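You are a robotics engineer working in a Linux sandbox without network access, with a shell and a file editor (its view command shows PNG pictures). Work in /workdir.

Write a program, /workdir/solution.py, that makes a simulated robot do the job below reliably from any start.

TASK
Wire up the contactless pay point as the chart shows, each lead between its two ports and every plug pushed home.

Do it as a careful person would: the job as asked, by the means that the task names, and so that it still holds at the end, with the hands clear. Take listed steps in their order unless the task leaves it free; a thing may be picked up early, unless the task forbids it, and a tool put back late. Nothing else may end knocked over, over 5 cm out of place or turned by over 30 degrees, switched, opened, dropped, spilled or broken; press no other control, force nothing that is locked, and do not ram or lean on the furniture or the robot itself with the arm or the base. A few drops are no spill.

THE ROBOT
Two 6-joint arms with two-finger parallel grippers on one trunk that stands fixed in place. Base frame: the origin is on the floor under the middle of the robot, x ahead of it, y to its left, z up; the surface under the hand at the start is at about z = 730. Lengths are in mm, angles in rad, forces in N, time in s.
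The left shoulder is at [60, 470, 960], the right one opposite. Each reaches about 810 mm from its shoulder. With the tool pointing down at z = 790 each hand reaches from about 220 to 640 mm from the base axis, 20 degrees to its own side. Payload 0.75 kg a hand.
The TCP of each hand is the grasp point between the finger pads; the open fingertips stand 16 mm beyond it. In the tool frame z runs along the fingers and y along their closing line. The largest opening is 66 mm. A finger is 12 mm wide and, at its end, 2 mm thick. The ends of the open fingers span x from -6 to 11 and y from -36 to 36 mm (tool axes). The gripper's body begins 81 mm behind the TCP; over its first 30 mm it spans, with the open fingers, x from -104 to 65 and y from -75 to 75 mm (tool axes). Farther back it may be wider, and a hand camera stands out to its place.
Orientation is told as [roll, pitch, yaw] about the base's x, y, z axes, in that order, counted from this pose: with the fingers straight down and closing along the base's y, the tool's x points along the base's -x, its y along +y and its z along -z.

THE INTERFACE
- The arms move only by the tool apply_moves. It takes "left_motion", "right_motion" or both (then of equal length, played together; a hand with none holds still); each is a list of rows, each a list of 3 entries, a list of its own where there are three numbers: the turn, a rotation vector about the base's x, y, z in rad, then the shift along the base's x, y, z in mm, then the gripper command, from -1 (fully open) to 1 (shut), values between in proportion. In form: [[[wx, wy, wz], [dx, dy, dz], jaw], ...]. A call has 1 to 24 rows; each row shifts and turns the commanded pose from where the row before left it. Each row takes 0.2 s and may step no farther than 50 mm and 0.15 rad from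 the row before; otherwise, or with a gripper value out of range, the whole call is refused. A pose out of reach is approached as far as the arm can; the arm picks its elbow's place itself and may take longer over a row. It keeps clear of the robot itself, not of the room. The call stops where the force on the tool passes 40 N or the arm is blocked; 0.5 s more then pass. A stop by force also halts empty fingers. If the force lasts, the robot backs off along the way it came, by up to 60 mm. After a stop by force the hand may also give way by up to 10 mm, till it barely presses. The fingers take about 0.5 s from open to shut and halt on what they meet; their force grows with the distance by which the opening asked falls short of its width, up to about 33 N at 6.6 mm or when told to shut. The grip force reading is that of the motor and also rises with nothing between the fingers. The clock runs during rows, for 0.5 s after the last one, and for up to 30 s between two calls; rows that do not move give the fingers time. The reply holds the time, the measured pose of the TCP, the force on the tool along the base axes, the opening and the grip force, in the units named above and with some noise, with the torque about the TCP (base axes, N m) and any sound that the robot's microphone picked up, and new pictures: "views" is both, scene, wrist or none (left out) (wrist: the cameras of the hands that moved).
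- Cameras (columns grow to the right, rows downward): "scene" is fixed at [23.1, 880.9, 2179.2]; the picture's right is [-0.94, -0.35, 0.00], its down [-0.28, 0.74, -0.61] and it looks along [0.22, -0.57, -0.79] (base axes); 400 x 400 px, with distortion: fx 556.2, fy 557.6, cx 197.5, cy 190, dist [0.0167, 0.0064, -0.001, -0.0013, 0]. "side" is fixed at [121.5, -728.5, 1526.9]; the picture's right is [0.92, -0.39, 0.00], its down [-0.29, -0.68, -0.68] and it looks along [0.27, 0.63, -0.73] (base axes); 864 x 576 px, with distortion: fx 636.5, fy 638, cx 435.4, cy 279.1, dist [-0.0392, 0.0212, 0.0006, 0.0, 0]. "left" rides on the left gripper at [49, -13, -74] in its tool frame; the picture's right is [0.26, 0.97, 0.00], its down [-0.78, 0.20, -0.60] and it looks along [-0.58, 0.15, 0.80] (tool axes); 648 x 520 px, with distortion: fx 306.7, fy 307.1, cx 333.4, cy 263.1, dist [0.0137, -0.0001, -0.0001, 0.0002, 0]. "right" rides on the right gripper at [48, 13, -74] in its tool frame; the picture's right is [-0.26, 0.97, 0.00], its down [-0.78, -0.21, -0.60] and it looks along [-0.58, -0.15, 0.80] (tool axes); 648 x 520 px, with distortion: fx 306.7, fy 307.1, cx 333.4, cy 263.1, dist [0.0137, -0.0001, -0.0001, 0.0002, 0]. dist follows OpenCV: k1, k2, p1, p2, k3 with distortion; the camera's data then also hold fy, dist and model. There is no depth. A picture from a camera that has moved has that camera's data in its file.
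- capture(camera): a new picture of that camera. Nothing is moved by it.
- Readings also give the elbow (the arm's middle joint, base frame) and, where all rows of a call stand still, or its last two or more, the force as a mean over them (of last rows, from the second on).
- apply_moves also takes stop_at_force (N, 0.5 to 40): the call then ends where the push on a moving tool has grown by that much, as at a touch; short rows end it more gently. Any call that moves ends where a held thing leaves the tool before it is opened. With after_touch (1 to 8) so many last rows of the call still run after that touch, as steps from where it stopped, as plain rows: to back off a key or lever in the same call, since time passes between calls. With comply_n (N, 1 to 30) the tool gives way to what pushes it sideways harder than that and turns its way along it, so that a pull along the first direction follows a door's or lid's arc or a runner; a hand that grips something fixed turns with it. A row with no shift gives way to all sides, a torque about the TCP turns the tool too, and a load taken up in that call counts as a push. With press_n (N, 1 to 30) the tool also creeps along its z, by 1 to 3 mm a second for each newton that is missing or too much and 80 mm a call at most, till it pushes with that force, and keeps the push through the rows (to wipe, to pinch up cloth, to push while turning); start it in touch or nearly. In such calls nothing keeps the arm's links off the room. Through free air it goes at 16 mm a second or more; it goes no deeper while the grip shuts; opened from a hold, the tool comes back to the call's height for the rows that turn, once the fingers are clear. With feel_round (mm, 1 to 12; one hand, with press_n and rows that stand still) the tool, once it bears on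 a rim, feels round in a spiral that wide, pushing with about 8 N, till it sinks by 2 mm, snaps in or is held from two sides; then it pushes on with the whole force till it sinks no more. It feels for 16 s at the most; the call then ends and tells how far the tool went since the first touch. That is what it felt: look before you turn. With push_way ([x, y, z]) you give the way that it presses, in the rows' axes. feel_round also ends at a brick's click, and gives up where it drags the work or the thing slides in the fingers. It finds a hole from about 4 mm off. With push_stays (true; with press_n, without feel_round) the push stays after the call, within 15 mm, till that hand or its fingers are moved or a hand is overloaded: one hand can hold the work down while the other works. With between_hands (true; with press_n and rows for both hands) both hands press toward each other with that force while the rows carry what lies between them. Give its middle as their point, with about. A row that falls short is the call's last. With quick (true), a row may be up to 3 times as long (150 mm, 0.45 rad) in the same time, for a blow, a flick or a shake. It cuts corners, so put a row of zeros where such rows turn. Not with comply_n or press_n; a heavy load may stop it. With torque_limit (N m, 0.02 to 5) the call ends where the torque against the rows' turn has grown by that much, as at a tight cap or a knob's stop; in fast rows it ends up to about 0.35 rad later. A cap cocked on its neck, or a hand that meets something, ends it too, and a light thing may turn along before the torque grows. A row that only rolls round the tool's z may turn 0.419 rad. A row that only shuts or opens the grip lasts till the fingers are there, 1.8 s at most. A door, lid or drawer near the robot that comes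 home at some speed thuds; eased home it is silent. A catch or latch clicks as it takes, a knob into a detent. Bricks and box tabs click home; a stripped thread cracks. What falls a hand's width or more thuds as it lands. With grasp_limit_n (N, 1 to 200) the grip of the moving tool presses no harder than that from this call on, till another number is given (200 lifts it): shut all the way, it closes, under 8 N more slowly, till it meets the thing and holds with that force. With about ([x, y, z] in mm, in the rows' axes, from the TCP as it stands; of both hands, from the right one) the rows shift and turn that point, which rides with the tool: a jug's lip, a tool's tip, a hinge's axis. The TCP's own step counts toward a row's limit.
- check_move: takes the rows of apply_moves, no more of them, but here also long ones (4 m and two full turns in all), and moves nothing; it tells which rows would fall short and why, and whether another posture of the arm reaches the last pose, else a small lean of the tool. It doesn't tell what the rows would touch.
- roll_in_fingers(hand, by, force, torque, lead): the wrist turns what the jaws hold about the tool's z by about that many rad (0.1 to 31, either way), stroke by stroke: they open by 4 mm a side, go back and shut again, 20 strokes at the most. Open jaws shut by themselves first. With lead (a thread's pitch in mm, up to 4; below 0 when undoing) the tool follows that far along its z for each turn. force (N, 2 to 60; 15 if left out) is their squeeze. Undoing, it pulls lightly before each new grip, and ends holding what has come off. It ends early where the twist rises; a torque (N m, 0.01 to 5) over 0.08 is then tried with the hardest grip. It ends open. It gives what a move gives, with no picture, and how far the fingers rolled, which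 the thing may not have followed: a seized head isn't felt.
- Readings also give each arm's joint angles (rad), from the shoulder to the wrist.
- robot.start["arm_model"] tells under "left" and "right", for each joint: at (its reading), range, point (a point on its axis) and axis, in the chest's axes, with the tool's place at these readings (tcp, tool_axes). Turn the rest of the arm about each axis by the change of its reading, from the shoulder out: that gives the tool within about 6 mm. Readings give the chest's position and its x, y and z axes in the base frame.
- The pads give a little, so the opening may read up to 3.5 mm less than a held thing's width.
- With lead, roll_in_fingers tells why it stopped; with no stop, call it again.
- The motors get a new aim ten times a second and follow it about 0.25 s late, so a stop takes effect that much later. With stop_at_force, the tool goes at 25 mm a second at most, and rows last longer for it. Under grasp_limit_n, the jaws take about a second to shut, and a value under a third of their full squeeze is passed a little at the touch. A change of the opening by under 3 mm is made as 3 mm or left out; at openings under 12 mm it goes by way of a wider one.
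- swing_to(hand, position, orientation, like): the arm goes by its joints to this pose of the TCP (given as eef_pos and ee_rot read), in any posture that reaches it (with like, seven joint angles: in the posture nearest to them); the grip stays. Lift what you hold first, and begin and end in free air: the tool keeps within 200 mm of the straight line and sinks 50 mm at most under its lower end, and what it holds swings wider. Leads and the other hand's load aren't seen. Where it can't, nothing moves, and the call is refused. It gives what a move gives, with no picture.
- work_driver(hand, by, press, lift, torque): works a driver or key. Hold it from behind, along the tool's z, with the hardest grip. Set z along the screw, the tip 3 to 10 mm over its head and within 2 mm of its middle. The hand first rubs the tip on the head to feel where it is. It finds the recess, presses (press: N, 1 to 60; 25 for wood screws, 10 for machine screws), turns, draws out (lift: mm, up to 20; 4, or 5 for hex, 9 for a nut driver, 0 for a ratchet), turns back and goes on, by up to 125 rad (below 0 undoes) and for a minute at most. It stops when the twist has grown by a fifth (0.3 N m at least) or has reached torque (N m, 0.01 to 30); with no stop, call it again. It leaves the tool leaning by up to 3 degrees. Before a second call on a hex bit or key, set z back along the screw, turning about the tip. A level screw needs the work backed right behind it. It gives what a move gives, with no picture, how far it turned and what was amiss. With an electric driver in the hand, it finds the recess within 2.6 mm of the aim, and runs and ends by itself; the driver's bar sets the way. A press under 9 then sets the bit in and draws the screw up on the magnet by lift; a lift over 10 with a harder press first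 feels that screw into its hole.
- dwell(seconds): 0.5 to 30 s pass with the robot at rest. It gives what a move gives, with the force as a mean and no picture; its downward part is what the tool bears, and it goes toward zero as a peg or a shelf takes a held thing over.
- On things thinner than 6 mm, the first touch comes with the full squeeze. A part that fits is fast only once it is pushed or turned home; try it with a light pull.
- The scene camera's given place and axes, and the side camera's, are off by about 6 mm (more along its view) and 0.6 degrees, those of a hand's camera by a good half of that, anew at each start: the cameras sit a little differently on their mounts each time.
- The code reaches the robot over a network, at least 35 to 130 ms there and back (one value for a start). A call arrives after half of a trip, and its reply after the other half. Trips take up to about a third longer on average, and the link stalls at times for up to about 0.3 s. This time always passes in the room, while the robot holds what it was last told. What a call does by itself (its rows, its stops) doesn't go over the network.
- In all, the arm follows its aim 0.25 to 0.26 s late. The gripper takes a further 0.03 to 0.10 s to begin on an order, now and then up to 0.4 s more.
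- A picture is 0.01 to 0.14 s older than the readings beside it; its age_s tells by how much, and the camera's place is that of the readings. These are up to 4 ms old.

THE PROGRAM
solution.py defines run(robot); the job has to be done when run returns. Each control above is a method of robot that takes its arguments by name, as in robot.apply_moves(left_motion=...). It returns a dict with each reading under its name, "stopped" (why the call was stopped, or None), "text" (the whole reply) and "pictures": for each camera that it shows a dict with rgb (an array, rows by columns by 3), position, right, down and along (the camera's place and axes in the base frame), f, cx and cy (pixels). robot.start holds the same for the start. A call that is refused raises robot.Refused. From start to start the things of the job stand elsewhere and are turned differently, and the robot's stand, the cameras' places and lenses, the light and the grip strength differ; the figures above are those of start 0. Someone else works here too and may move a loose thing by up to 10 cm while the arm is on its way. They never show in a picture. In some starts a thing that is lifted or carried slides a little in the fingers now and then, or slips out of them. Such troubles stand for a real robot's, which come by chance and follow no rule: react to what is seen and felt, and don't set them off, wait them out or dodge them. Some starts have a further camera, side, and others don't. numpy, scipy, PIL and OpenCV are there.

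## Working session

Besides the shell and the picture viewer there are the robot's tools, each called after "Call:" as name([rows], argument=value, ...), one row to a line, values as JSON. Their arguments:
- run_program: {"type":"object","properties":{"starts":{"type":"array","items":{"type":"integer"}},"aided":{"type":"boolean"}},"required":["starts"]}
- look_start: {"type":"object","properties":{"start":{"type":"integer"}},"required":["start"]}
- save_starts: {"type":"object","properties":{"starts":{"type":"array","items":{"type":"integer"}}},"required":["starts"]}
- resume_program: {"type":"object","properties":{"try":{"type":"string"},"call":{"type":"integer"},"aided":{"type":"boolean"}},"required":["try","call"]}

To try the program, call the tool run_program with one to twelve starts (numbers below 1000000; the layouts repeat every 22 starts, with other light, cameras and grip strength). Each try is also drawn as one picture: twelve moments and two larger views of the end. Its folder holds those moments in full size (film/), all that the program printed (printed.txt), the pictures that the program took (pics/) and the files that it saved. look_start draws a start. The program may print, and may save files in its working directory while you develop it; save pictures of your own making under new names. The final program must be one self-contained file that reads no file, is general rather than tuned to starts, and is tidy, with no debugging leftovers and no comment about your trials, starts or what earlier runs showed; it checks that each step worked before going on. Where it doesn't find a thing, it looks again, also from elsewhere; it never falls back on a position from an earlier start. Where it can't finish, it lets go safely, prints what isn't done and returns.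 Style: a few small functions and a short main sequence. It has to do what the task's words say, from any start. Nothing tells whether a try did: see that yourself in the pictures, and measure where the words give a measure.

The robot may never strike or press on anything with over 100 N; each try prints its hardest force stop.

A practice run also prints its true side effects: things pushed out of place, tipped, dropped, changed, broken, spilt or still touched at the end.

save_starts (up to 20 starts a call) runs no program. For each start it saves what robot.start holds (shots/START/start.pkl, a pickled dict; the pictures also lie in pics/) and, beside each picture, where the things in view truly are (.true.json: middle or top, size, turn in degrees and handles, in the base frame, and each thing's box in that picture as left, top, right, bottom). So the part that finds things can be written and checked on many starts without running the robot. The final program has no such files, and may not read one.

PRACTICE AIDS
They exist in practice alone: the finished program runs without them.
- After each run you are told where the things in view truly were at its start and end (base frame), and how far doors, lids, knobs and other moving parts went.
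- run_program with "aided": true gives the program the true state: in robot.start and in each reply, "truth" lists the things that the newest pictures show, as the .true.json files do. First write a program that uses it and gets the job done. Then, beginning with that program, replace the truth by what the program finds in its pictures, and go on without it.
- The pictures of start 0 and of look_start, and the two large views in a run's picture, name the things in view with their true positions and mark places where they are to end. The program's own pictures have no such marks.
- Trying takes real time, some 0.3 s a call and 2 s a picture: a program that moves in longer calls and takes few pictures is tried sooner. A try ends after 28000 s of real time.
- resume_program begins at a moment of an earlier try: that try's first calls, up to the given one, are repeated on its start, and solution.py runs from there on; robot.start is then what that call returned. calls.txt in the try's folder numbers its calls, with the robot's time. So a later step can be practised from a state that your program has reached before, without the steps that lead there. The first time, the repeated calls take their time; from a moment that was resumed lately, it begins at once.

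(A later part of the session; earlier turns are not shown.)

View /workdir/tmp/m1.png

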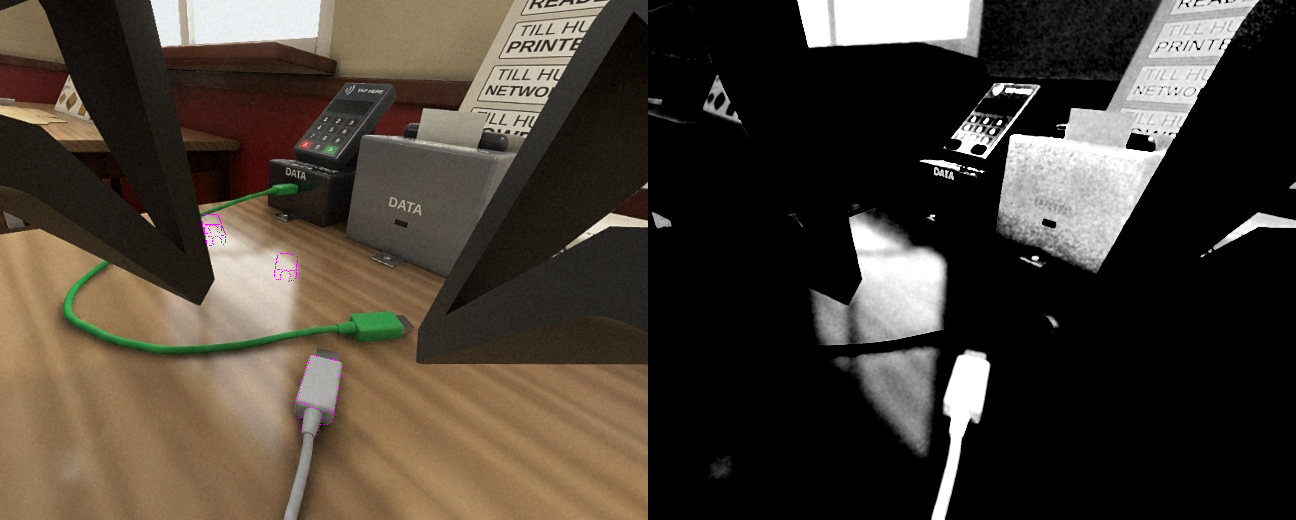

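```bash
cd /workdir; ./build.sh; wc -l src/*.py dev.py; cat build.sh; cat src/a_head.py src/b_geom.py src/c_marks.py
```

```text
1154 solution.py
   13 src/a_head.py
  102 src/b_geom.py
  175 src/c_marks.py
  225 src/d_arm.py
   66 src/e_survey.py
  145 src/f_plugs.py
  176 src/g_handle.py
  197 src/h_insert.py
   55 dev.py
 1154 total
#!/bin/bash
# dev build: src + hooks; final build: hooks stripped
cd /workdir
cat src/*.py dev.py > lib.py
if [ "$1" = final ]; then cat src/*.py | grep -vE '^\s*(dbg|keep|tell|note|finale)\(' > solution.py; else cp lib.py solution.py; fi
python -c "import ast;ast.parse(open('solution.py').read());import lib" && wc -l solution.py
"""Wire up the contactless pay point: four leads, eight plugs.

Lengths are in mm, angles in rad.  Places are told in the frame of the row of devices: its
origin is on the table under the middle of the hub's front, x into the devices, y left, z up.
"""
from collections import namedtuple

import cv2
import numpy as np
from PIL import Image, ImageDraw, ImageFont
from scipy.optimize import least_squares
from scipy.spatial.transform import Rotation


# ---------------------------------------------------------------- geometry

def pose(turn=(0, 0, 0), shift=(0, 0, 0)):
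    """4 x 4 pose (or a stack of them) from a rotation vector and a shift."""
    turn = np.asarray(turn, float)
    T = np.zeros(turn.shape[:-1] + (4, 4))
    T[..., :3, :3] = Rotation.from_rotvec(turn.reshape(-1, 3)).as_matrix().reshape(turn.shape + (3,))
    T[..., :3, 3] = shift
    T[..., 3, 3] = 1
    return T


def placed(position, roll=0.0, pitch=0.0, yaw=0.0):
    return pose(Rotation.from_euler('xyz', [roll, pitch, yaw]).as_rotvec(), position)


def hinge(axis, point, angle):
    T = pose(axis * np.asarray(angle)[..., None])
    T[..., :3, 3] = point - (T[..., :3, :3] @ point[..., None])[..., 0]
    return T


def apply(T, points):
    return np.asarray(points, float) @ T[:3, :3].T + T[:3, 3]


def between(A, B):
    """Turn and shift, along the fixed axes, that lead from pose A to pose B."""
    return np.r_[Rotation.from_matrix(B[:3, :3] @ A[:3, :3].T).as_rotvec(), B[:3, 3] - A[:3, 3]]


def apart(A, B):
    """Distance between two poses; a turn counts as at the end of a 50 mm lever."""
    return norm(between(A, B) * [50, 50, 50, 1, 1, 1])


def moved(T, step):
    out = pose(step[:3]) @ T
    out[:3, 3] = T[:3, 3] + step[3:]
    return out


def shifted(T, shift):
    return pose(shift=shift) @ T


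def grid(xs, ys, z):
    return np.stack(np.broadcast_arrays(xs[:, None], ys[None], z), -1).astype(float)


def climb(worth, spread, tries, stages):
    """Random search, ever narrower, for the step of most worth within about the spread."""
    steps, random = np.zeros((1, 6)), np.random.default_rng(0)
    for scatter, slop in stages:
        more = steps[random.integers(len(steps), size=tries)] + random.normal(size=(tries, 6)) * spread * scatter
        steps = np.r_[steps, more]
        values = worth(steps, slop)
        steps = steps[np.argsort(-values)[:max(tries // 100, 5)]]
    return steps[0], values.max()


inv, norm = np.linalg.inv, np.linalg.norm
DOWN = pose([0, np.pi, 0])


class View:
    """A picture, with the pose of its camera."""

    def __init__(self, picture):
        self.rgb = picture['rgb']
        self.gray = cv2.cvtColor(self.rgb, cv2.COLOR_RGB2GRAY).astype(np.float32)
        self.f = np.array([picture['f'], picture.get('fy', picture['f'])])
        self.c = np.array([picture['cx'], picture['cy']])
        self.k = picture.get('dist', [0, 0])
        axes = np.array([picture['right'], picture['down'], picture['along']]).T
        self.read = pose(Rotation.from_matrix(axes).as_rotvec(), picture['position'])
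        self.pose, self.tints = self.read, {}

    def swell(self, n):
        r = np.minimum((n * n).sum(-1, keepdims=True), 4)
        return 1 + self.k[0] * r + self.k[1] * r * r

    def pixels(self, local):
        n = local[..., :2] / np.maximum(local[..., 2:], 1e-3)
        return n * self.swell(n) * self.f + self.c

    def project(self, points):
        return self.pixels((np.asarray(points) - self.pose[:3, 3]) @ self.pose[:3, :3])

    def scale(self, place):
        """Pixels to the mm at this pose."""
        return self.f[0] / max((place - self.pose)[:3, 3] @ self.pose[:3, 2], 20)

    def sample(self, image, points, outside=0):
        """The image's values where these points (a 2D array of them) show."""
        return values_at(image, self.project(points), outside)


def values_at(image, pixels, outside=0):
    return cv2.remap(image, np.float32(pixels), None, cv2.INTER_LINEAR, borderValue=(outside,) * 3)


# ---------------------------------------------------------------- the devices' lettering and ports as landmarks

# device: place along the row, width, depth, height
DEVICES = {'reader dock': (334.7, 100, 128, 60.4), 'receipt printer': (194.8, 120, 160, 105.3),
           'till hub': (0, 208, 120, 66.3), 'router': (-185.2, 108, 98, 62.3),
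           'battery pack': (-310.5, 84, 138, 66.3)}
Port = namedtuple('Port', 'device label y kind colour label_size')
PORTS = [  # with the lead that the chart gives to each, in the order of work
    Port('reader dock', 'DATA', 334.7, 'usb-c', 'green', (32.6, 8.6)),
    Port('battery pack', 'OUT', -310.5, 'barrel', 'red', (25.8, 8.8)),
    Port('receipt printer', 'DATA', 194.8, 'usb-a', 'grey', (32.6, 8.6)),
    Port('till hub', 'PRINTER', 25, 'usb-a', 'grey', (39.8, 6.4)),
    Port('till hub', 'READER', 75, 'usb-a', 'green', (39.8, 6.6)),
    Port('router', 'LAN', -185.2, 'rj45', 'yellow', (24.8, 8.6)),
    Port('till hub', 'NETWORK', -25, 'rj45', 'yellow', (39.8, 5.5)),
    Port('till hub', 'POWER', -75, 'barrel', 'red', (39.8, 7.4))]
TITLES = {'receipt printer': (94, 13), 'till hub': (55, 14), 'router': (47, 14), 'battery pack': (66, 11)}
MOUTHS = {'usb-c': (9.3, 3.7), 'usb-a': (12.9, 5.4), 'rj45': (12.9, 9.4), 'barrel': (6.4, 6.4)}
PORT_Z, LABEL_Z, TOP_LABEL_X, TITLE_X = 36.1, 52.8, 11.05, 27.1
DOTS = 6  # per mm, in the drawings
LETTER_WIDTH = {' ': 40, 'I': 40, 'L': 87, 'T': 87, 'E': 95, 'P': 95, 'Y': 95, 'O': 111, 'W': 135}


def lettering(text, width, height):
    """Bold capitals that fill a box."""
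    font, cells = ImageFont.load_default(100), []
    for before, letter in zip(' ' + text, text):
        cell = np.zeros((100, LETTER_WIDTH.get(letter, 103)), np.float32)
        if letter != ' ':
            glyph = Image.new('L', (160, 160))
            ImageDraw.Draw(glyph).text((20, 10), letter, 255, font, stroke_width=3)
            side = 1 if letter in 'AWTY' else 8
            cell[:, side:-side] = cv2.resize(np.float32(glyph.crop(glyph.getbbox())) / 255,
                                             (cell.shape[1] - 2 * side, 100))
        if before + letter in ('AT', 'TA'):
            cells[-1][:, -10:] += cell[:, :10]
            cell = cell[:, 10:]
        cells.append(cell)
    ink = np.hstack(cells)
    used = np.flatnonzero(ink.any(0))
    return cv2.resize(ink[:, used[0]:used[-1] + 1], (round(width * DOTS), round(height * DOTS)),
                      interpolation=cv2.INTER_AREA)


def mouth(kind, device):
    """A port's dark mouth, in a rim that shows on a dark device."""
    w, h = MOUTHS[kind]
    y, x = np.mgrid[:round((h + 6) * DOTS), :round((w + 6) * DOTS)] / DOTS
    x, y = abs(x - x.mean()), abs(y - y.mean())
    out = np.hypot(x, y) - w / 2 if kind == 'barrel' else np.maximum(x - w / 2, y - h / 2)
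    hole, rim = (np.clip((edge - out) * DOTS + 0.5, 0, 1) for edge in (0.1, 0.75))
    shine, depth = {'till hub': (0, 1), 'receipt printer': (0.8, 0.7), 'router': (1, 0.3)}.get(device, (1, 0.03))
    return np.float32(shine * (rim - hole) - depth * hole)


class Mark:
    """A drawing that lies on a device's front or top."""

    def __init__(self, centre, on_top, ink):
        self.centre, self.ink = np.array(centre, float), ink
        down = np.array([-1, 0, 0] if on_top else [0, 0, -1])
        self.normal = np.cross(down, [0, -1, 0])
        half = np.array(ink.shape[::-1]) / DOTS / 2
        self.corners = self.centre + np.array([[-1, -1], [1, -1], [1, 1], [-1, 1]]) * half @ [[0, -1, 0], down]

    def drawn(self, corners, size, blur):
        """The drawing as it shows between these corners of a small picture."""
        h, w = self.ink.shape
        warp = cv2.getPerspectiveTransform(np.float32([[0, 0], [w, 0], [w, h], [0, h]]) - 0.5,
                                           np.float32((corners + 0.5) * 3 - 0.5))
        fine = cv2.warpPerspective(cv2.GaussianBlur(self.ink, (0, 0), max(0.3, w / size[0] / 8)), warp,
                                   tuple(size * 3), borderMode=cv2.BORDER_REPLICATE)
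        return cv2.GaussianBlur(cv2.resize(fine, tuple(size), interpolation=cv2.INTER_AREA), (0, 0), blur)

    def likeness(self, view, reach, blur):
        """Map of how well it fits round where the view expects it, and the pixel of the map's origin."""
        ray = view.pose[:3, 3] - self.centre
        if -ray @ view.pose[:3, 2] < 30 or ray @ self.normal < 0.22 * norm(ray):
            return None
        corners = view.project(self.corners)
        low = np.floor(corners.min(0)).astype(int)
        size = np.ceil(corners.max(0)).astype(int) - low + 1
        a, b = np.maximum(low - reach, 0), np.minimum(low + size + reach, view.gray.shape[::-1])
        if size.min() < 6 or size.max() > 250 or (b - a < size + 2).any():
            return None
        mask = cv2.fillConvexPoly(np.zeros(size[::-1], np.float32), np.int32(np.round(corners - low)), 1)
        drawing = self.drawn(corners - low, size, blur)
        return correlation(view.gray[a[1]:b[1], a[0]:b[0]], drawing, mask), view.project(self.centre) + a - low


def word_marks(text, device, centre, on_top, width, height):
    ink = np.pad(lettering(text, width, height), 9) * (-1 if device == 'till hub' else 1)
    if width < 24:
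        return [Mark(centre, on_top, ink)]
    part = ink.shape[1] // 2 + 9
    aside = np.array([0, (ink.shape[1] - part) / 2 / DOTS, 0])
    return [Mark(centre + aside, on_top, ink[:, :part]), Mark(centre - aside, on_top, ink[:, -part:])]


def landmarks():
    marks = []
    for device, label, y, kind, _, (w, h) in PORTS:
        top = DEVICES[device][3]
        scale = 0.98 if device == 'till hub' else 0.92
        marks.append(Mark([-0.4, y, PORT_Z], False, mouth(kind, device)))
        marks += word_marks(label, device, [0, y, LABEL_Z], False, w, h)
        marks += word_marks(label, device, [TOP_LABEL_X, y, top], True, w * scale, h)
    for device, size in TITLES.items():
        marks += word_marks(device.upper(), device, [TITLE_X, DEVICES[device][0], DEVICES[device][3]], True, *size)
    return marks


def correlation(image, drawing, mask):
    n, image = mask.sum(), image - image.mean()
    drawing = (drawing - (drawing * mask).sum() / n) * mask
    both, total, power = (cv2.matchTemplate(a, b, cv2.TM_CCORR)
                          for a, b in ((image, drawing), (image, mask), (image * image, mask)))
    return both / np.sqrt((np.maximum(power - total ** 2 / n, 0) + 4 * n) * (drawing ** 2).sum() + 1e-9)


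def summit(score, origin):
    """Place, to a fraction of a pixel, and height of a map's highest point."""
    y, x = np.unravel_index(score.argmax(), score.shape)
    if not (0 < x < score.shape[1] - 1 and 0 < y < score.shape[0] - 1):
        return origin, 0
    s = score[y - 1:y + 2, x - 1:x + 2].astype(float)
    cross = (s[2, 2] + s[0, 0] - s[0, 2] - s[2, 0]) / 4
    bend = np.array([[s[1, 2] + s[1, 0] - 2 * s[1, 1], cross], [cross, s[2, 1] + s[0, 1] - 2 * s[1, 1]]])
    if np.linalg.det(bend) <= 0:
        return origin, 0
    step = np.linalg.solve(bend, [(s[1, 2] - s[1, 0]) / 2, (s[2, 1] - s[0, 1]) / 2])
    return origin + [x, y] - np.clip(step, -1, 1), s[1, 1]


MARKS = landmarks()


def search_pose(view, spread):
    """Move the view's pose, within about the spread, to where most marks fit. Gives their vote."""
    distance = max(norm(view.pose[[0, 2], 3] - [0, 45]), 60)
    reach = int(min(2.5 * view.f[0] * np.hypot(spread[0], max(spread[3:]) / distance), 130))
    maps = [(mark.centre, *fit) for mark in MARKS if (fit := mark.likeness(view, reach, 1.3))]

    def votes(steps, slop):
        axes = pose(steps[:, :3])[:, :3, :3] @ view.pose[:3, :3]
        total = -0.04 * ((steps / spread) ** 2).sum(1)
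        for centre, score, origin in maps:
            local = ((centre - view.pose[:3, 3] - steps[:, None, 3:]) @ axes)[:, 0]
            at = np.round(view.pixels(local) - origin).astype(int)
            inside = (at >= 0).all(1) & (at < score.shape[::-1]).all(1)
            worth = cv2.dilate(2.4 * np.clip(score - 0.35, 0, 1) ** 2, np.ones((slop, slop)))
            total[inside] += worth[at[inside, 1], at[inside, 0]]
        return total

    step, vote = climb(votes, spread, 6000, ((1, 9), (0.35, 7), (0.15, 5), (0.06, 3), (0.03, 1)))
    view.pose = moved(view.pose, step)
    return vote


def fit_pose(view, prior, spread):
    """Fit the view's pose to the marks that show near their places; keep those that agree with it."""
    for reach in (7, 4, 3):
        seen = [(mark.centre, *summit(*fit)) for mark in MARKS if (fit := mark.likeness(view, reach, 0.9))]
        view.points = np.array([s[0] for s in seen if s[2] > 0.65]).reshape(-1, 3)
        view.spots = np.array([s[1] for s in seen if s[2] > 0.65]).reshape(-1, 2)

        def misfit(step):
            view.pose = moved(prior, step)
            return np.r_[(view.project(view.points) - view.spots).ravel() / 0.3, step / spread]

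        misfit(least_squares(misfit, between(prior, view.pose), loss='soft_l1', x_scale=spread).x)
    good = norm(view.project(view.points) - view.spots, axis=1) < 1.5
    view.points, view.spots = view.points[good], view.spots[good]
```

```bash
cd /workdir; cat src/d_arm.py src/e_survey.py
```

```text
# ---------------------------------------------------------------- the arms

JOINTS = [0, 1, 3, 4, 5, 6]
PLAY = np.array([3, 11, 5.5, 3, 3, 2]) / 1000  # about how far friction makes each joint trail its aim
STIFFNESS = np.array([70, 270, 295, 58, 110, 15]) * 1000.0  # of the joints, N mm / rad
# Outline of an open fingertip in the hand's frame: the tool's axes, from the middle of the fingers' ends.
FINGERTIP = np.array([[4.3, 49.7, -10.9], [6, 33, 0], [-6, 33, 0], [-4.3, 32, -20], [-4.3, 50, -26]])
TOOL_TO_HAND = pose(shift=[3.5, 0, 16])
ERROR_SPREAD = np.repeat([0.006, 3.5, 0.025, 0.008], [3, 3, 6, 6])  # camera's turn and shift, joints' offset and sag
ROW_SPREAD = np.array([1e-3, 1e-3, 0.02, 100, 100, 2])


class Arm:
    """One arm's chain of joints, with what the pictures have told about its errors."""

    def __init__(self, side, start):
        model = start['arm_model'][side]
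        chest = pose(shift=start['chest position'])
        self.side, self.sign = side, 1 if side == 'left' else -1
        self.axis = np.array(model['axis'])[JOINTS]
        self.axis /= norm(self.axis, axis=1, keepdims=True)
        self.point = apply(chest, model['point'])[JOINTS]
        self.at, self.limits = np.array(model['at'])[JOINTS], np.array(model['range'])[JOINTS].T
        self.tool = chest @ pose(Rotation.from_matrix(np.array(model['tool_axes']).T).as_rotvec(), model['tcp'])
        self.error, self.slack, self.play, self.jaw = np.zeros(18), np.zeros(6), PLAY, -1.0
        self.q, self.mount_shift, self.views = self.at, None, []
        self.update(start)
        self.aim = self.q
        self.camera = inv(self.read) @ View(start['pictures'][side]).read
        self.to_hand = inv(self.camera) @ TOOL_TO_HAND

    def chain(self, q):
        """The tool's pose as it reads at these joint angles, the joints' axes and points on them."""
        T, axes, points = np.eye(4), [], []
        for axis, point, turn in zip(self.axis, self.point, hinge(self.axis, self.point, q - self.at)):
            axes.append(T[:3, :3] @ axis)
            points.append(apply(T, point))
            T = T @ turn
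        return T @ self.tool, np.array(axes), np.array(points)

    @staticmethod
    def true_camera(error, read, axes, points):
        """The camera's true pose in the base frame from its read pose; takes stacks too."""
        lever = np.cross(axes, read[..., None, :3, 3] - points)[..., 2] / 500
        turns = hinge(axes, points, error[6:12] + error[12:] * lever)
        T = read @ pose(error[:3], error[3:6])
        for j in reversed(range(6)):
            T = turns[..., j, :, :] @ T
        return T

    def hand(self, q):
        """The hand's true pose in the base frame, and the joints' axes and points."""
        tool, axes, points = self.chain(q)
        return self.true_camera(self.error, tool @ self.camera, axes, points) @ self.to_hand, axes, points

    def solve(self, chain, goal, q):
        """Joint angles near q that bring the chain's end to the goal, and by how much it falls short."""
        weight = np.repeat([200, 1], 3)
        for _ in range(40):
            T, axes, points = chain(q)
            gap = between(T, goal) * weight
            if norm(gap) < 0.02:
                break
            J = np.c_[200 * axes, np.cross(axes, T[:3, 3] - points)].T
            q = np.clip(q + np.clip(np.linalg.solve(J.T @ J + 25 * np.eye(6), J.T @ gap), -0.3, 0.3), *self.limits)
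        return q, norm(gap)

    def update(self, reply):
        self.read = placed(reply[self.side + '_eef_pos'], *reply[self.side + '_ee_rot']) @ DOWN
        self.q = self.solve(self.chain, self.read, np.array(reply[self.side + '_joint angles'])[JOINTS])[0]
        self.opening = reply[self.side + '_opening']
        self.force = np.array(reply.get(self.side + '_mean force', reply[self.side + '_ft_force']))

    def find_fingers(self):
        """Learn from the open fingertips, which stand still in the pictures, how the camera sits on the hand."""
        view = View.__new__(View)
        view.__dict__.update(self.views[-1].__dict__, pose=inv(TOOL_TO_HAND) @ self.camera)
        gray = np.max([v.gray for v in self.views], axis=0)
        spots = []
        for side in (1, -1):
            outline = view.project(FINGERTIP * [1, side, 1])
            x, y = np.round(outline[1]).astype(int)
            fine = cv2.fillPoly(np.ones((244, 244), np.float32),
                                [np.int32(np.round((outline - [x, y] + 30.5) * 64 - 8))], 0, shift=4)
            drawing = cv2.GaussianBlur(cv2.resize(fine, (61, 61), interpolation=cv2.INTER_AREA), (0, 0), 1)
            window = gray[y - 75:y + 76, x - 75:x + 76]
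            dark, bright = np.percentile(window, [8, 80])
            window = np.clip(window, dark + 10, 10 + (dark + bright) / 2).astype(np.float32)
            spot, fit = summit(cv2.matchTemplate(window, drawing, cv2.TM_CCOEFF_NORMED), outline[1] - 45)
            if fit < 0.93:
                return False
            spots.append(spot)
        tips = FINGERTIP[1] * [[1, 1, 1], [1, -1, 1]]
        shift = least_squares(lambda s: (view.project(tips - s) - spots).ravel(), np.zeros(3)).x
        self.to_hand = inv(shifted(view.pose, shift))
        self.mount_shift = shift @ view.pose[:3, :3]
        return True


class Rig:
    """The robot, moved and seen in the frame of the row of devices."""

    def __init__(self, robot):
        self.robot, self.reply, self.snaps, self.overviews = robot, robot.start, 0, []
        self.arms = [Arm(side, robot.start) for side in ('left', 'right')]
        self.row = np.array([0, 0, 0, 520, 0, 730.0])  # turn and shift of the row in the base frame

    def to_row(self, row=None):
        row = self.row if row is None else row
        return inv(pose(row[:3], row[3:]))

    def where(self, arm):
        return self.to_row() @ arm.hand(arm.q)[0]

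    def joints(self, arm, goal, q=None):
        return arm.solve(arm.hand, inv(self.to_row()) @ goal, arm.q if q is None else q)

    def command(self, arm, aim, speed=35, rest=2):
        """Lead the arm's command straight to these joint angles. False if the robot stopped on the way."""
        step = between(arm.chain(arm.aim)[0], arm.chain(aim)[0])
        n = int(np.ceil(max(norm(step[:3]) / 0.11, norm(step[3:]) / speed, 1)))
        rows = [[list(step[:3] / n), list(step[3:] / n), arm.jaw]] * n + [[[0, 0, 0], [0, 0, 0], arm.jaw]] * rest
        for i in range(0, len(rows), 24):
            self.reply = self.robot.apply_moves(**{arm.side + '_motion': rows[i:i + 24]})
            self.snaps += any(line.startswith('heard') and 'snap' in line for line in self.reply['text'].splitlines())
            for each in self.arms:
                each.update(self.reply)
            if self.reply['stopped']:
                arm.aim, arm.slack = arm.q, np.zeros(6)
                return False
        arm.aim = aim
        return True

    def move(self, arm, goal, speed=35):
        """One straight move of the hand, with the aim set ahead by the joints' friction."""
        before = arm.q
        turn = self.joints(arm, goal)[0] - before
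        ahead = np.where(abs(turn) > 0.0012, np.sign(turn) * arm.play, arm.slack)
        turned_back = ahead * arm.slack < 0
        step = turn + ahead - arm.slack
        if not self.command(arm, arm.aim + step, speed):
            return False
        if abs(turn).max() < 0.06:
            short = (before + turn - arm.q) * np.sign(turn)
            arm.play = np.clip(arm.play + 0.2 * turned_back * short, 0.3 * PLAY, 2 * PLAY)
        arm.slack = np.clip(arm.slack + step - (arm.q - before), -arm.play, arm.play)
        return True

    def nudge(self, arm, shift):
        """A small step on along the way that the hand has been going, its friction already taken up."""
        return self.command(arm, arm.aim + self.joints(arm, shifted(self.where(arm), shift))[0] - arm.q)

    def settle(self, arm, goal, within):
        """Move until the hand is within so many mm of its place, or rests on something."""
        for _ in range(7):
            if apart(self.where(arm), goal) < within or not self.move(arm, goal) or arm.force[2] > 8:
                break

    def press(self, arm, lag, goal, point, force):
        """Push toward the devices at this point of the hand: each joint's aim leads by its lag and its give."""
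        q = self.joints(arm, goal)[0]
        T, axes, points = arm.hand(q)
        torque = np.cross(axes, apply(T, point) - points) @ self.to_row()[0, :3] * force
        return self.command(arm, q + lag + torque / STIFFNESS)

    def set_jaws(self, arm, opening):
        arm.jaw = float(1 - opening / 33)
        self.command(arm, arm.aim)

    def picture(self, arm):
        self.reply = self.robot.capture(camera=arm.side)
        if arm.side + '_eef_pos' in self.reply:
            arm.update(self.reply)
        view = View(self.reply['pictures'][arm.side])
        view.joints = arm.chain(arm.q)[1:]
        view.pose = self.to_row() @ arm.true_camera(arm.error, view.read, *view.joints)
        return view

    def look(self, arm, spread=None):
        """A picture whose pose is fitted to the marks in it; the arm's errors are learnt anew."""
        view = self.picture(arm)
        prior = view.pose
        if spread is not None:
            search_pose(view, spread)
        fit_pose(view, prior, np.repeat([0.01, 2], 3) if spread is None else spread)
        arm.views.append(view)
        self.calibrate()
        return view

    def calibrate(self):
        """Fit the row's place and both arms' errors to the marks in the first and the latest pictures."""
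        data = []
        for arm in self.arms:
            views = [v for v in arm.views[:8] + arm.views[8:][-25:] if len(v.points) > 1]
            data.append(views and (
                views[0], np.repeat(range(len(views)), [len(v.points) for v in views]),
                np.concatenate([v.points for v in views]), np.concatenate([v.spots for v in views]),
                np.array([v.read for v in views]), *np.array([v.joints for v in views]).swapaxes(0, 1)))

        def misfit(x):
            out = [(x[:6] - [0, 0, 0, 520, 0, 730]) / ROW_SPREAD]
            for arm, error, seen in zip(self.arms, x[6:].reshape(2, -1), data):
                out.append(error / ERROR_SPREAD)
                if arm.mount_shift is not None:
                    out.append((error[3:6] - arm.mount_shift) / 1.0)
                if seen:
                    lens, which, points, spots, *posture = seen
                    T = (self.to_row(x[:6]) @ arm.true_camera(error, *posture))[which]
                    local = ((points - T[:, :3, 3])[:, None] @ T[:, :3, :3])[:, 0]
                    out.append((lens.pixels(local) - spots).ravel() / 0.4)
            return np.concatenate(out)

        x = least_squares(misfit, np.r_[self.row, self.arms[0].error, self.arms[1].error], loss='soft_l1',
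                          x_scale=np.r_[ROW_SPREAD, ERROR_SPREAD, ERROR_SPREAD], max_nfev=15, ftol=1e-4).x
        self.row, self.arms[0].error, self.arms[1].error = x[:6], x[6:24], x[24:]
        for arm in self.arms:
            for view in arm.views[-25:]:
                view.pose = self.to_row() @ arm.true_camera(arm.error, view.read, *view.joints)


def hand_pose(position, pitch, yaw=0.0):
    """The hand with its fingers' ends at a place, leaning forward by the pitch."""
    return placed(position, 0, -pitch, yaw) @ DOWN


# ---------------------------------------------------------------- finding the row and calibrating

def find_row(rig, arm):
    """Try places of the row in a picture from this arm, and take the one at which most marks fit."""
    view, spread = rig.picture(arm), np.array([0.04, 0.04, 0.04, 25, 35, 10])
    guess, best = view.pose, (0, None)
    for shift in [(x, y, 0) for x in (-35, 35) for y in (-150, -50, 50, 150)]:
        view.pose = shifted(guess, shift)
        vote = search_pose(view, spread)
        best = max(best, (vote, view.pose), key=lambda b: b[0])
    if best[0] < 3:
        return False
    view.pose = best[1]
    fit_pose(view, best[1], spread)
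    if len(view.points) < 8:
        return False
    rig.row[3:5] -= (view.pose - guess)[:2, 3]
    arm.views.append(view)
    rig.calibrate()
    return True


def rest(rig, arm):
    rig.move(arm, rig.to_row() @ hand_pose([340, arm.sign * 330, 960], 0.15))


def overlook(rig, arm, aside, x=-185):
    """A picture of the table from above, so far to the arm's side of the robot."""
    rig.move(arm, hand_pose([x, arm.sign * aside - rig.row[4], 180], 0))
    rig.overviews.append(rig.look(arm, np.repeat([0.013, 4], 3)))
    return rig.overviews[-1]


def survey(rig):
    """Find the row, then look at it from several sides with each hand to learn the arms' errors."""
    wide = np.repeat([0.04, 12], 3)
    for arm in rig.arms:
        rest(rig, arm)
    for arm in rig.arms[::-1]:
        s = arm.sign
        for x, y, z in ((380, 110, 920), (340, 170, 900), (410, 60, 930)):
            rig.move(arm, rig.to_row() @ hand_pose([x, s * y, z], 0.6))
            if len(rig.look(arm, wide).points) >= 6 if rig.arms[1].views else find_row(rig, arm):
                break
        else:
            raise Stuck('the devices were not found')
        middle = -rig.row[4]
        near, far = sorted((y for y, *_ in DEVICES.values() if y * s > 0), key=abs)
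        for place, pitch, yaw in (([-150, middle + s * 70, 110], 0.6, 0), ([-100, s * 60 + middle / 2, 75], 0.4, -s * 0.35),
                                  ([-75, near, 60], 0.4, 0), ([-70, far, 55], 0.25, 0),
                                  ([-140, far, 120], 0.25, -s * 0.45)):
            rig.move(arm, hand_pose(place, pitch, yaw))
            rig.look(arm, wide)
        for n, aside in enumerate((330, 190, 50, 120, 260)):
            overlook(rig, arm, aside)
            if n >= 2 and arm.find_fingers():
                break
        rest(rig, arm)
    rig.calibrate()


class Stuck(Exception):
    """A step cannot be finished."""
```

```bash
cd /workdir; cat src/f_plugs.py
```

```text
# ---------------------------------------------------------------- seeing plugs

# A plug's frame: from the middle of its body, x toward its metal tip, z up.
PLUGS = {'usb-c': (14, 9, 6), 'usb-a': (17, 10, 9), 'rj45': (15, 13, 13), 'barrel': (11.8, 11.8, 10)}  # width, height, tip
BODY, BOOT, BEVEL = 29.8, 9, 1.4
KINDS = {'grey': ['usb-a'], 'yellow': ['rj45'], 'green': ['usb-a', 'usb-c'], 'red': ['barrel']}
HUES = {'grey': (-0.23, 0.32), 'yellow': (-0.04, -1.2), 'green': (-1.0, -0.29), 'red': (0.88, 0.16)}  # against the wood
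TABLE_X, TABLE_Y = np.arange(-290, -16, 2.0), np.arange(-480, 440, 2.0)


def tint(view, colour):
    """How much each pixel has this lead's colour, from 0 to 1."""
    if colour not in view.tints:
        table = view.sample(view.rgb, grid(TABLE_X[::3], TABLE_Y[::3], 0)).reshape(-1, 3)
        wood = np.median(np.r_[table[table.sum(1) > 170], [[137, 104, 74]]], axis=0)
        light = np.log((cv2.GaussianBlur(np.float32(view.rgb), (0, 0), 0.8) + 4) / np.float32(wood))
        x, y = np.float32(HUES[colour]) / norm(HUES[colour]) ** 2
        red, blue = light[..., 0] - light[..., 1], light[..., 2] - light[..., 1]
        along, across = red * x + blue * y, red * y - blue * x
        bright = np.clip(4 * (light.mean(2) + (0.65 if colour == 'grey' else 1.5)), 0, 1)
        view.tints[colour] = np.float32(np.clip(1.7 * along - 0.45, 0, 1) * np.clip(2 - 4 * abs(across), 0, 1) * bright)
    return view.tints[colour]


def solids(kind):
    """Points on the hulls of a plug's body and of its boot."""
    width, height, _ = PLUGS[kind]
    ways = np.stack(np.meshgrid(*[[0, 0.5, 1]] * 3), -1).reshape(-1, 3)[1:]
    corner = np.array([BODY, width - 0.3, height - 0.2]) / 2 - BEVEL + BEVEL * ways / norm(ways, axis=1, keepdims=True)
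    body = (np.stack(np.meshgrid(*[[-1, 1]] * 3), -1).reshape(-1, 1, 3) * corner).reshape(-1, 3)
    turn = np.linspace(0, 2 * np.pi, 16, endpoint=False)
    boot = [np.c_[0 * turn - BODY / 2 - back, radius * np.cos(turn), radius * np.sin(turn)]
            for back, radius in ((0, 4.1), (2 * BOOT, 1.9))]
    return body, np.concatenate(boot)


def outline(view, place, kind):
    """Points on the plug's edges in the picture, the outward ways there, and which of them lie on its rim."""
    (body, boot), scale, edges = solids(kind), view.scale(place), []
    width, height, _ = PLUGS[kind]
    flat = [np.float32(view.project(apply(place, cloud))) for cloud in (body, boot)]
    hulls = [cv2.convexHull(f, returnPoints=False)[:, 0] for f in flat]
    lines = [(cloud[a], cloud[b], 1 - part) for part, cloud in enumerate((body, boot))
             for a, b in zip(hulls[part], np.roll(hulls[part], -1))]
    ridge = np.array([-BODY / 2 + 0.4, width / 2 - BEVEL, height / 2 - 0.5])
    for start, end, other in lines + [(ridge, ridge * [1, -1, 1], 1)]:
        a, b = view.project(apply(place, [start, end]))
        count = int(min(norm(b - a) / scale, norm(end - start)) * (1 if other else 0.7))
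        for share in (np.arange(count) + 0.5) / max(count, 1):
            point = start + share * (end - start)
            free = cv2.pointPolygonTest(flat[other][hulls[other]], tuple(a + share * (b - a)), True) < -2
            if (free or not other) and point[0] > -BODY / 2 - BOOT:
                edges.append([*point, *((b - a)[::-1] * [1, -1] / norm(b - a)), free and start is not ridge])
    edges = np.reshape(edges, (-1, 6))
    return edges[:, :3], edges[:, 3:5], edges[:, 5]


def contrast(a, b, level):
    """How clearly two colours differ, where colours are about this level; shade counts for little."""
    size = np.sqrt((level * level).sum(-1)) + 1e-3
    shade = ((a - b) * level).sum(-1) / size
    return np.sqrt(np.maximum(((a - b) ** 2).sum(-1) - 0.9 * shade ** 2, 0)) / (size + 30)


def edges_near(image, spots, normals, reach):
    """Where the colour changes most along each normal, within the reach, and how clear that is (0 to 1)."""
    offsets = np.arange(-reach - 1, reach + 1.1, 0.25)
    profile = values_at(image, spots[:, None] + offsets[:, None] * normals[:, None])
    change = contrast(profile[:, 8:], profile[:, :-8], profile.mean(1, keepdims=True))
    return spots + offsets[4:-4][change.argmax(1), None] * normals, np.clip(change.max(1) / 0.03 - 0.3, 0, 1)


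def fit_plug(view, guess, colour, kind, spread):
    """The plug's pose within about the spread round the guess, and the share of its outline that shows there."""
    scale, image = view.scale(guess), cv2.GaussianBlur(np.float32(view.rgb), (0, 0), 0.7)
    points, normals, rim = outline(view, guess, kind)

    def pixels(steps):
        T = guess @ pose(steps[..., :3], steps[..., 3:])
        return view.project(points @ T[..., :3, :3].swapaxes(-1, -2) + T[..., None, :3, 3])

    def worth(steps, slop):
        sides = pixels(steps) + np.multiply.outer([-1, 1], normals[None] * max(slop * scale, 1))
        inside, outside = (values_at(image, side) for side in sides)
        own, beyond = (values_at(tint(view, colour), side) for side in sides)
        edge = np.minimum(contrast(inside, outside, (inside + outside) / 2) / 0.06, 1)
        return ((0.4 + own) * (0.3 + edge - 0.5 * rim * beyond)).mean(1) - 0.003 * ((steps / spread) ** 2).sum(1)

    def misfit(s):
        miss = ((pixels(s) - edges) * normals).sum(1)
        return np.r_[(0.4 + 0.8 * rim) * clear * miss / np.sqrt(1 + (miss / 0.8) ** 2), s / spread]

    if len(points) < 30:
        return guess, 0
    step = climb(worth, spread, int(150 * np.clip(scale, 1, 3) ** 2), ((1.2, 1.3), (0.6, 1), (0.35, 0.8), (0.2, 0.6), (0.1, 0.5)))[0]
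    for reach in (max(scale, 2), 2, 2):
        points, normals, rim = outline(view, guess @ pose(step[:3], step[3:]), kind)
        if len(points) < 30:
            return guess, 0
        edges, clear = edges_near(image, pixels(step), normals, reach)
        step = least_squares(misfit, step, x_scale=spread, max_nfev=8).x
    near = abs(((pixels(step) - edges) * normals).sum(1)) < 1
    tinted = values_at(tint(view, colour), pixels(step) - np.multiply.outer([max(scale, 2), 5 * scale], normals)).min(0)
    return guess @ pose(step[:3], step[3:]), (clear * near * np.minimum(2.5 * tinted, 1))[rim > 0].mean()


def stencil(yaw):
    """Weights round a plug's middle, seen from above: for its colour on it, against it round about."""
    x, y, _ = abs(np.moveaxis(apply(placed([40, 0, 0]) @ placed([0, 0, 0], yaw=-yaw), grid(*[np.arange(-44, 45, 2.0)] * 2, 0)), -1, 0))
    x -= 40
    on = (abs(x) < 14) & (y < 6) | (abs(x + 22) < 16) & (y < 2.5)
    off = (abs(x) < 20) & (abs(y - 15) < 3) | (abs(x - 32) < 7) & (y < 8) | (abs(x + 28) < 7) & (abs(y - 10) < 3)
    return np.float32(on / on.sum() - off / off.sum())


YAWS = np.linspace(-np.pi, np.pi, 32, endpoint=False)
STENCILS = [stencil(yaw) for yaw in YAWS]
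ON_TABLE = np.array([0.02, 0.02, 0.12, 3, 3, 0.7])


def tail(view, place, colour):
    """How clearly a lead leaves the back of the plug, from 0 to 1."""
    across = view.sample(tint(view, colour), apply(place, grid(np.arange(-34, -21.0), np.arange(-12, 13.0), 0)), np.nan)
    return np.clip(np.nan_to_num(2 * np.mean(across[:, 9:16].max(1) - across[:, [0, 2, -3, -1]].mean(1)), nan=0.75), 0, 1)


def plugs_in(view, colour):
    """The plugs of this colour that lie on the table in a picture: quality, kind and pose."""
    top = view.sample(tint(view, colour), grid(TABLE_X, TABLE_Y, 6))
    fits = np.array([cv2.filter2D(top, -1, s) + 0.1 * np.cos(yaw) for s, yaw in zip(STENCILS, YAWS)])
    found = []
    for _ in range(5):
        k, i, j = np.unravel_index(fits.argmax(), fits.shape)
        if fits[k, i, j] < 0.55:
            break
        fits[:, np.hypot(TABLE_X[:, None] - TABLE_X[i], TABLE_Y - TABLE_Y[j]) < 30] = 0
        readings = []
        for kind in KINDS[colour]:
            place = placed([TABLE_X[i], TABLE_Y[j], PLUGS[kind][1] / 2], yaw=YAWS[k])
            place, quality = fit_plug(view, place, colour, kind, ON_TABLE)
            readings.append((quality * tail(view, place, colour), kind, place))
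        found.append(max(readings, key=lambda r: r[0]))
    return found
```

```bash
cd /workdir; cat src/g_handle.py
```

```text
# ---------------------------------------------------------------- taking plugs and putting them down

PITCHES = [0.13, 0.2, 0.26, 0.33, 0.4, 0.47, 0.54, 0.6, 0.66]  # by which the hand may lean forward
CARRY_Z, CARRY_X = 60, -85
STEADY = np.array([0.015, 0.02, 0.015, 0.8, 1.0, 0.6])  # a plug's place in the fingers just after the grip
SLID = np.array([0.015, 0.15, 0.02, 4, 0.7, 4])
# Ways to take a plug, tried in turn: a sweep of the shut fingers over it, and how much higher than usual they grip.
MANNERS = [([], 0), ([(-50, 0), (40, 0)], 0), ([(0, -25), (0, 35)], 3.5), ([(0, 25), (0, -35)], 0), ([], 3.5)]


class Plug:
    """The plug for a port, its pose, and how it is to be held."""

    def __init__(self, port, place):
        self.port, self.place = port, place
        self.width, self.height, self.tip = PLUGS[port.kind]
        self.arm = self.pitch = self.held = None  # held: its pose in the hand

    def fit(self, view, guess, spread):
        return fit_plug(view, guess, self.port.colour, self.port.kind, spread)

    def grip(self, pitch=None):
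        """The hand's pose on the plug: its lower corners just above the table, and clear of the device's top edge."""
        pitch = pitch or self.pitch
        along = min(4, 6.5 - (0.35 - pitch) * (DEVICES[self.port.device][3] - PORT_Z))
        return hand_pose([along, 0, 0.8 + 6 * np.sin(pitch) - self.height / 2], pitch)

    def nose(self):
        return apply(self.held, [BODY / 2 + self.tip, 0, 0])

    def in_fingers(self):
        return -2.6 < self.arm.opening - self.width < 0.4


def flat(place):
    return placed(place[:3, 3], yaw=np.arctan2(place[1, 0], place[0, 0]))


def aloft(place):
    return placed([min(place[0, 3], CARRY_X), place[1, 3], CARRY_Z], yaw=np.arctan2(place[1, 0], place[0, 0]))


def before_port(port, gap):
    """A plug's pose in line with a port, with this gap between its body and the device."""
    return placed([-BODY / 2 - gap, port.y, PORT_Z])


def strain(rig, arm, plug, pitch, places):
    """How awkward it is to hold the plug at these places: a stretched elbow and a straight wrist count most."""
    worst = 0
    for place in places:
        q, short = rig.joints(arm, flat(place) @ plug.grip(pitch), arm.at)
        if short > 0.5 or min(*(q - arm.limits[0]), *(arm.limits[1] - q)) < 0.04 or q[2] < 0.7 or q[4] < 0.22:
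            return np.inf
        worst = max(worst, (1.3 - q[2]) / 0.15, (0.45 - q[4]) / 0.15)
    return worst ** 2 + ((pitch - 0.35) / 0.17) ** 2


def ways(rig, plug, places):
    """The arms and pitches with which the plug can be held at all these places, the easiest first."""
    strains = {(arm, pitch): strain(rig, arm, plug, pitch, places) for arm in rig.arms for pitch in PITCHES}
    return sorted((way for way in strains if strains[way] < np.inf), key=strains.get)


def grasp(rig, plug, sweep, higher):
    """Come down shut, so that other leads stay outside, open round the plug and close on it."""
    arm = plug.arm
    over = shifted(flat(plug.place), [0, 0, plug.height + 1])
    rig.set_jaws(arm, 0)
    for n, (x, y) in enumerate(sweep):
        hand = over @ pose(shift=[x, y, 0]) @ plug.grip()
        hand[0, 3] = min(hand[0, 3], -25)
        if n == 0:
            rig.move(arm, shifted(hand, [0, 0, 45]))
        rig.move(arm, hand, speed=12)
    rig.move(arm, shifted(over @ plug.grip(), [0, 0, 5]), speed=15)
    rig.settle(arm, over @ plug.grip(), 2)
    rig.set_jaws(arm, plug.width + 14)
    view = rig.look(arm)
    plug.place, quality = plug.fit(view, plug.place, np.array([0.02, 0.05, 0.05, 3, 3, 1.2]))
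    keep(view, 'near', plug, plug.place, quality)
    if quality < 0.4:
        return False
    grip = flat(plug.place) @ plug.grip()
    rig.move(arm, shifted(grip, [0, 0, higher + 6]), speed=10)
    rig.settle(arm, shifted(grip, [0, 0, higher]), 1.4)
    dbg('down', between(grip, rig.where(arm)) * DEG, arm.force)
    rig.set_jaws(arm, 0)
    along, _, up = (plug.grip() @ inv(rig.where(arm)) @ plug.place)[:3, 3]
    plug.held = inv(plug.grip()) @ pose(shift=[along, 0, up])
    dbg('grip', plug.port.colour, plug.port.kind, quality, along, up, arm.opening, plug.width)
    tell(rig, plug, 'gripped', True)
    return plug.in_fingers()


def carry(rig, plug, place, speed=35):
    """Move the held plug to a pose. False if it has left the fingers or is held back."""
    rig.move(plug.arm, place @ inv(plug.held), speed)
    dbg('!short', apart(rig.where(plug.arm) @ plug.held, place)) if apart(rig.where(plug.arm) @ plug.held, place) > 9 else 0
    return plug.in_fingers() and apart(rig.where(plug.arm) @ plug.held, place) < 15


def watch(rig, plug, renew):
    """Look at the held plug, and follow it if it has slid in the fingers. Gives the picture, or None if it isn't there."""
    view = rig.look(plug.arm)
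    hand = view.pose @ plug.arm.to_hand
    (same, quality), slid = (plug.fit(view, hand @ plug.held, spread) for spread in (STEADY, SLID))
    dbg('watch', quality, slid[1], between(hand @ plug.held, same) * DEG, between(hand @ plug.held, slid[0]) * DEG, len(view.points))
    keep(view, 'watch', plug, hand @ plug.held, max(quality, slid[1]))
    if slid[1] > quality + 0.12 or apart(same, hand @ plug.held) > 3:
        dbg('!slid', quality, slid[1])
        plug.held, quality = inv(hand) @ slid[0], slid[1]
    elif renew:
        plug.held = inv(hand) @ same
    tell(rig, plug, 'watched')
    return view if quality > 0.3 else None


def covered(view, plug):
    """Whether another lead lies on the held plug."""
    top = grid(np.linspace(-27, 11, 39), np.linspace(-0.5, 0.5, 15) * (plug.width + 1), plug.height / 2)
    top[:12, :, 1:] *= 0.4  # the boot is thinner
    top = apply(view.pose @ plug.arm.to_hand @ plug.held, top)
    share = max((view.sample(tint(view, colour), top) > 0.5).mean() for colour in HUES if colour != plug.port.colour)
    dbg('!covered', share) if share > 0.02 else 0
    return share > 0.06


def let_go(rig, plug):
    """Open the fingers a little and draw them up and back."""
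    rig.set_jaws(plug.arm, plug.width + 12)
    rig.move(plug.arm, shifted(rig.where(plug.arm), [-12, 0, 50]), speed=15)
    rig.set_jaws(plug.arm, 66)


def put_down(rig, plug, spot):
    """Lay the plug on the table, if it is still held, and let go."""
    dbg('put down', spot[:3, 3]) if plug.in_fingers() else dbg('LOST')
    for place in (rig.where(plug.arm) @ plug.held, spot):
        if plug.in_fingers():
            carry(rig, plug, aloft(place))
    if plug.in_fingers():
        plug.place, low = spot, flat(spot) @ plug.grip()
        low[2, 3] = max(low[2, 3], (spot @ inv(plug.held))[2, 3])
        rig.move(plug.arm, shifted(low, [0, 0, 10]), speed=15)
        rig.settle(plug.arm, shifted(low, [0, 0, 1.5]), 2.5)
    let_go(rig, plug)


def clear_spots(rig, plug, x, y):
    """Places on the table for the plug, those first that are free of leads and near this one."""
    table, taken = grid(TABLE_X, TABLE_Y, 3), np.full((len(TABLE_X), len(TABLE_Y)), 0.3, np.float32)
    for view in rig.overviews[-12:]:
        leads = np.max([tint(view, colour) * (0.3 if colour == plug.port.colour else 1) for colour in HUES], axis=0)
        taken = np.where(view.sample(view.gray, table) > 55, view.sample(leads, table), taken)
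    cost = cv2.GaussianBlur(cv2.blur(taken, (19, 27)), (0, 0), 3) + norm(table[..., :2] - [x, y], axis=2) / 2000
    cost[(TABLE_X > -75) | (TABLE_X < 320 - rig.row[3])] = np.inf
    for i, j in zip(*np.unravel_index(np.argsort(cost[::4, ::4], axis=None)[:250], cost[::4, ::4].shape)):
        yield placed([TABLE_X[4 * i], TABLE_Y[4 * j], plug.height / 2])


def resting_place(rig, plug):
    """A clear spot from which an arm can take the plug to its port, even if its lead swings it round a little."""
    onward = ways(rig, plug, [before_port(plug.port, -5)])
    onward = [way for way in onward if way[0] is plug.arm] or onward
    other = onward[0][0]
    near = (-110, plug.place[1, 3]) if other is plug.arm else (355 - rig.row[3], other.sign * 25 - rig.row[4])
    for swing in (0.5, 0.25, 0):
        for spot in clear_spots(rig, plug, *near):
            swung = spot @ pose([0, 0, other.sign * swing])
            if (strain(rig, plug.arm, plug, plug.pitch, [spot]) < 14
                    and any(strain(rig, arm, plug, pitch, [swung]) < 14 for arm, pitch in onward[:3])):
                return spot
    return placed([min(plug.place[0, 3], CARRY_X), plug.place[1, 3], plug.height / 2])
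```

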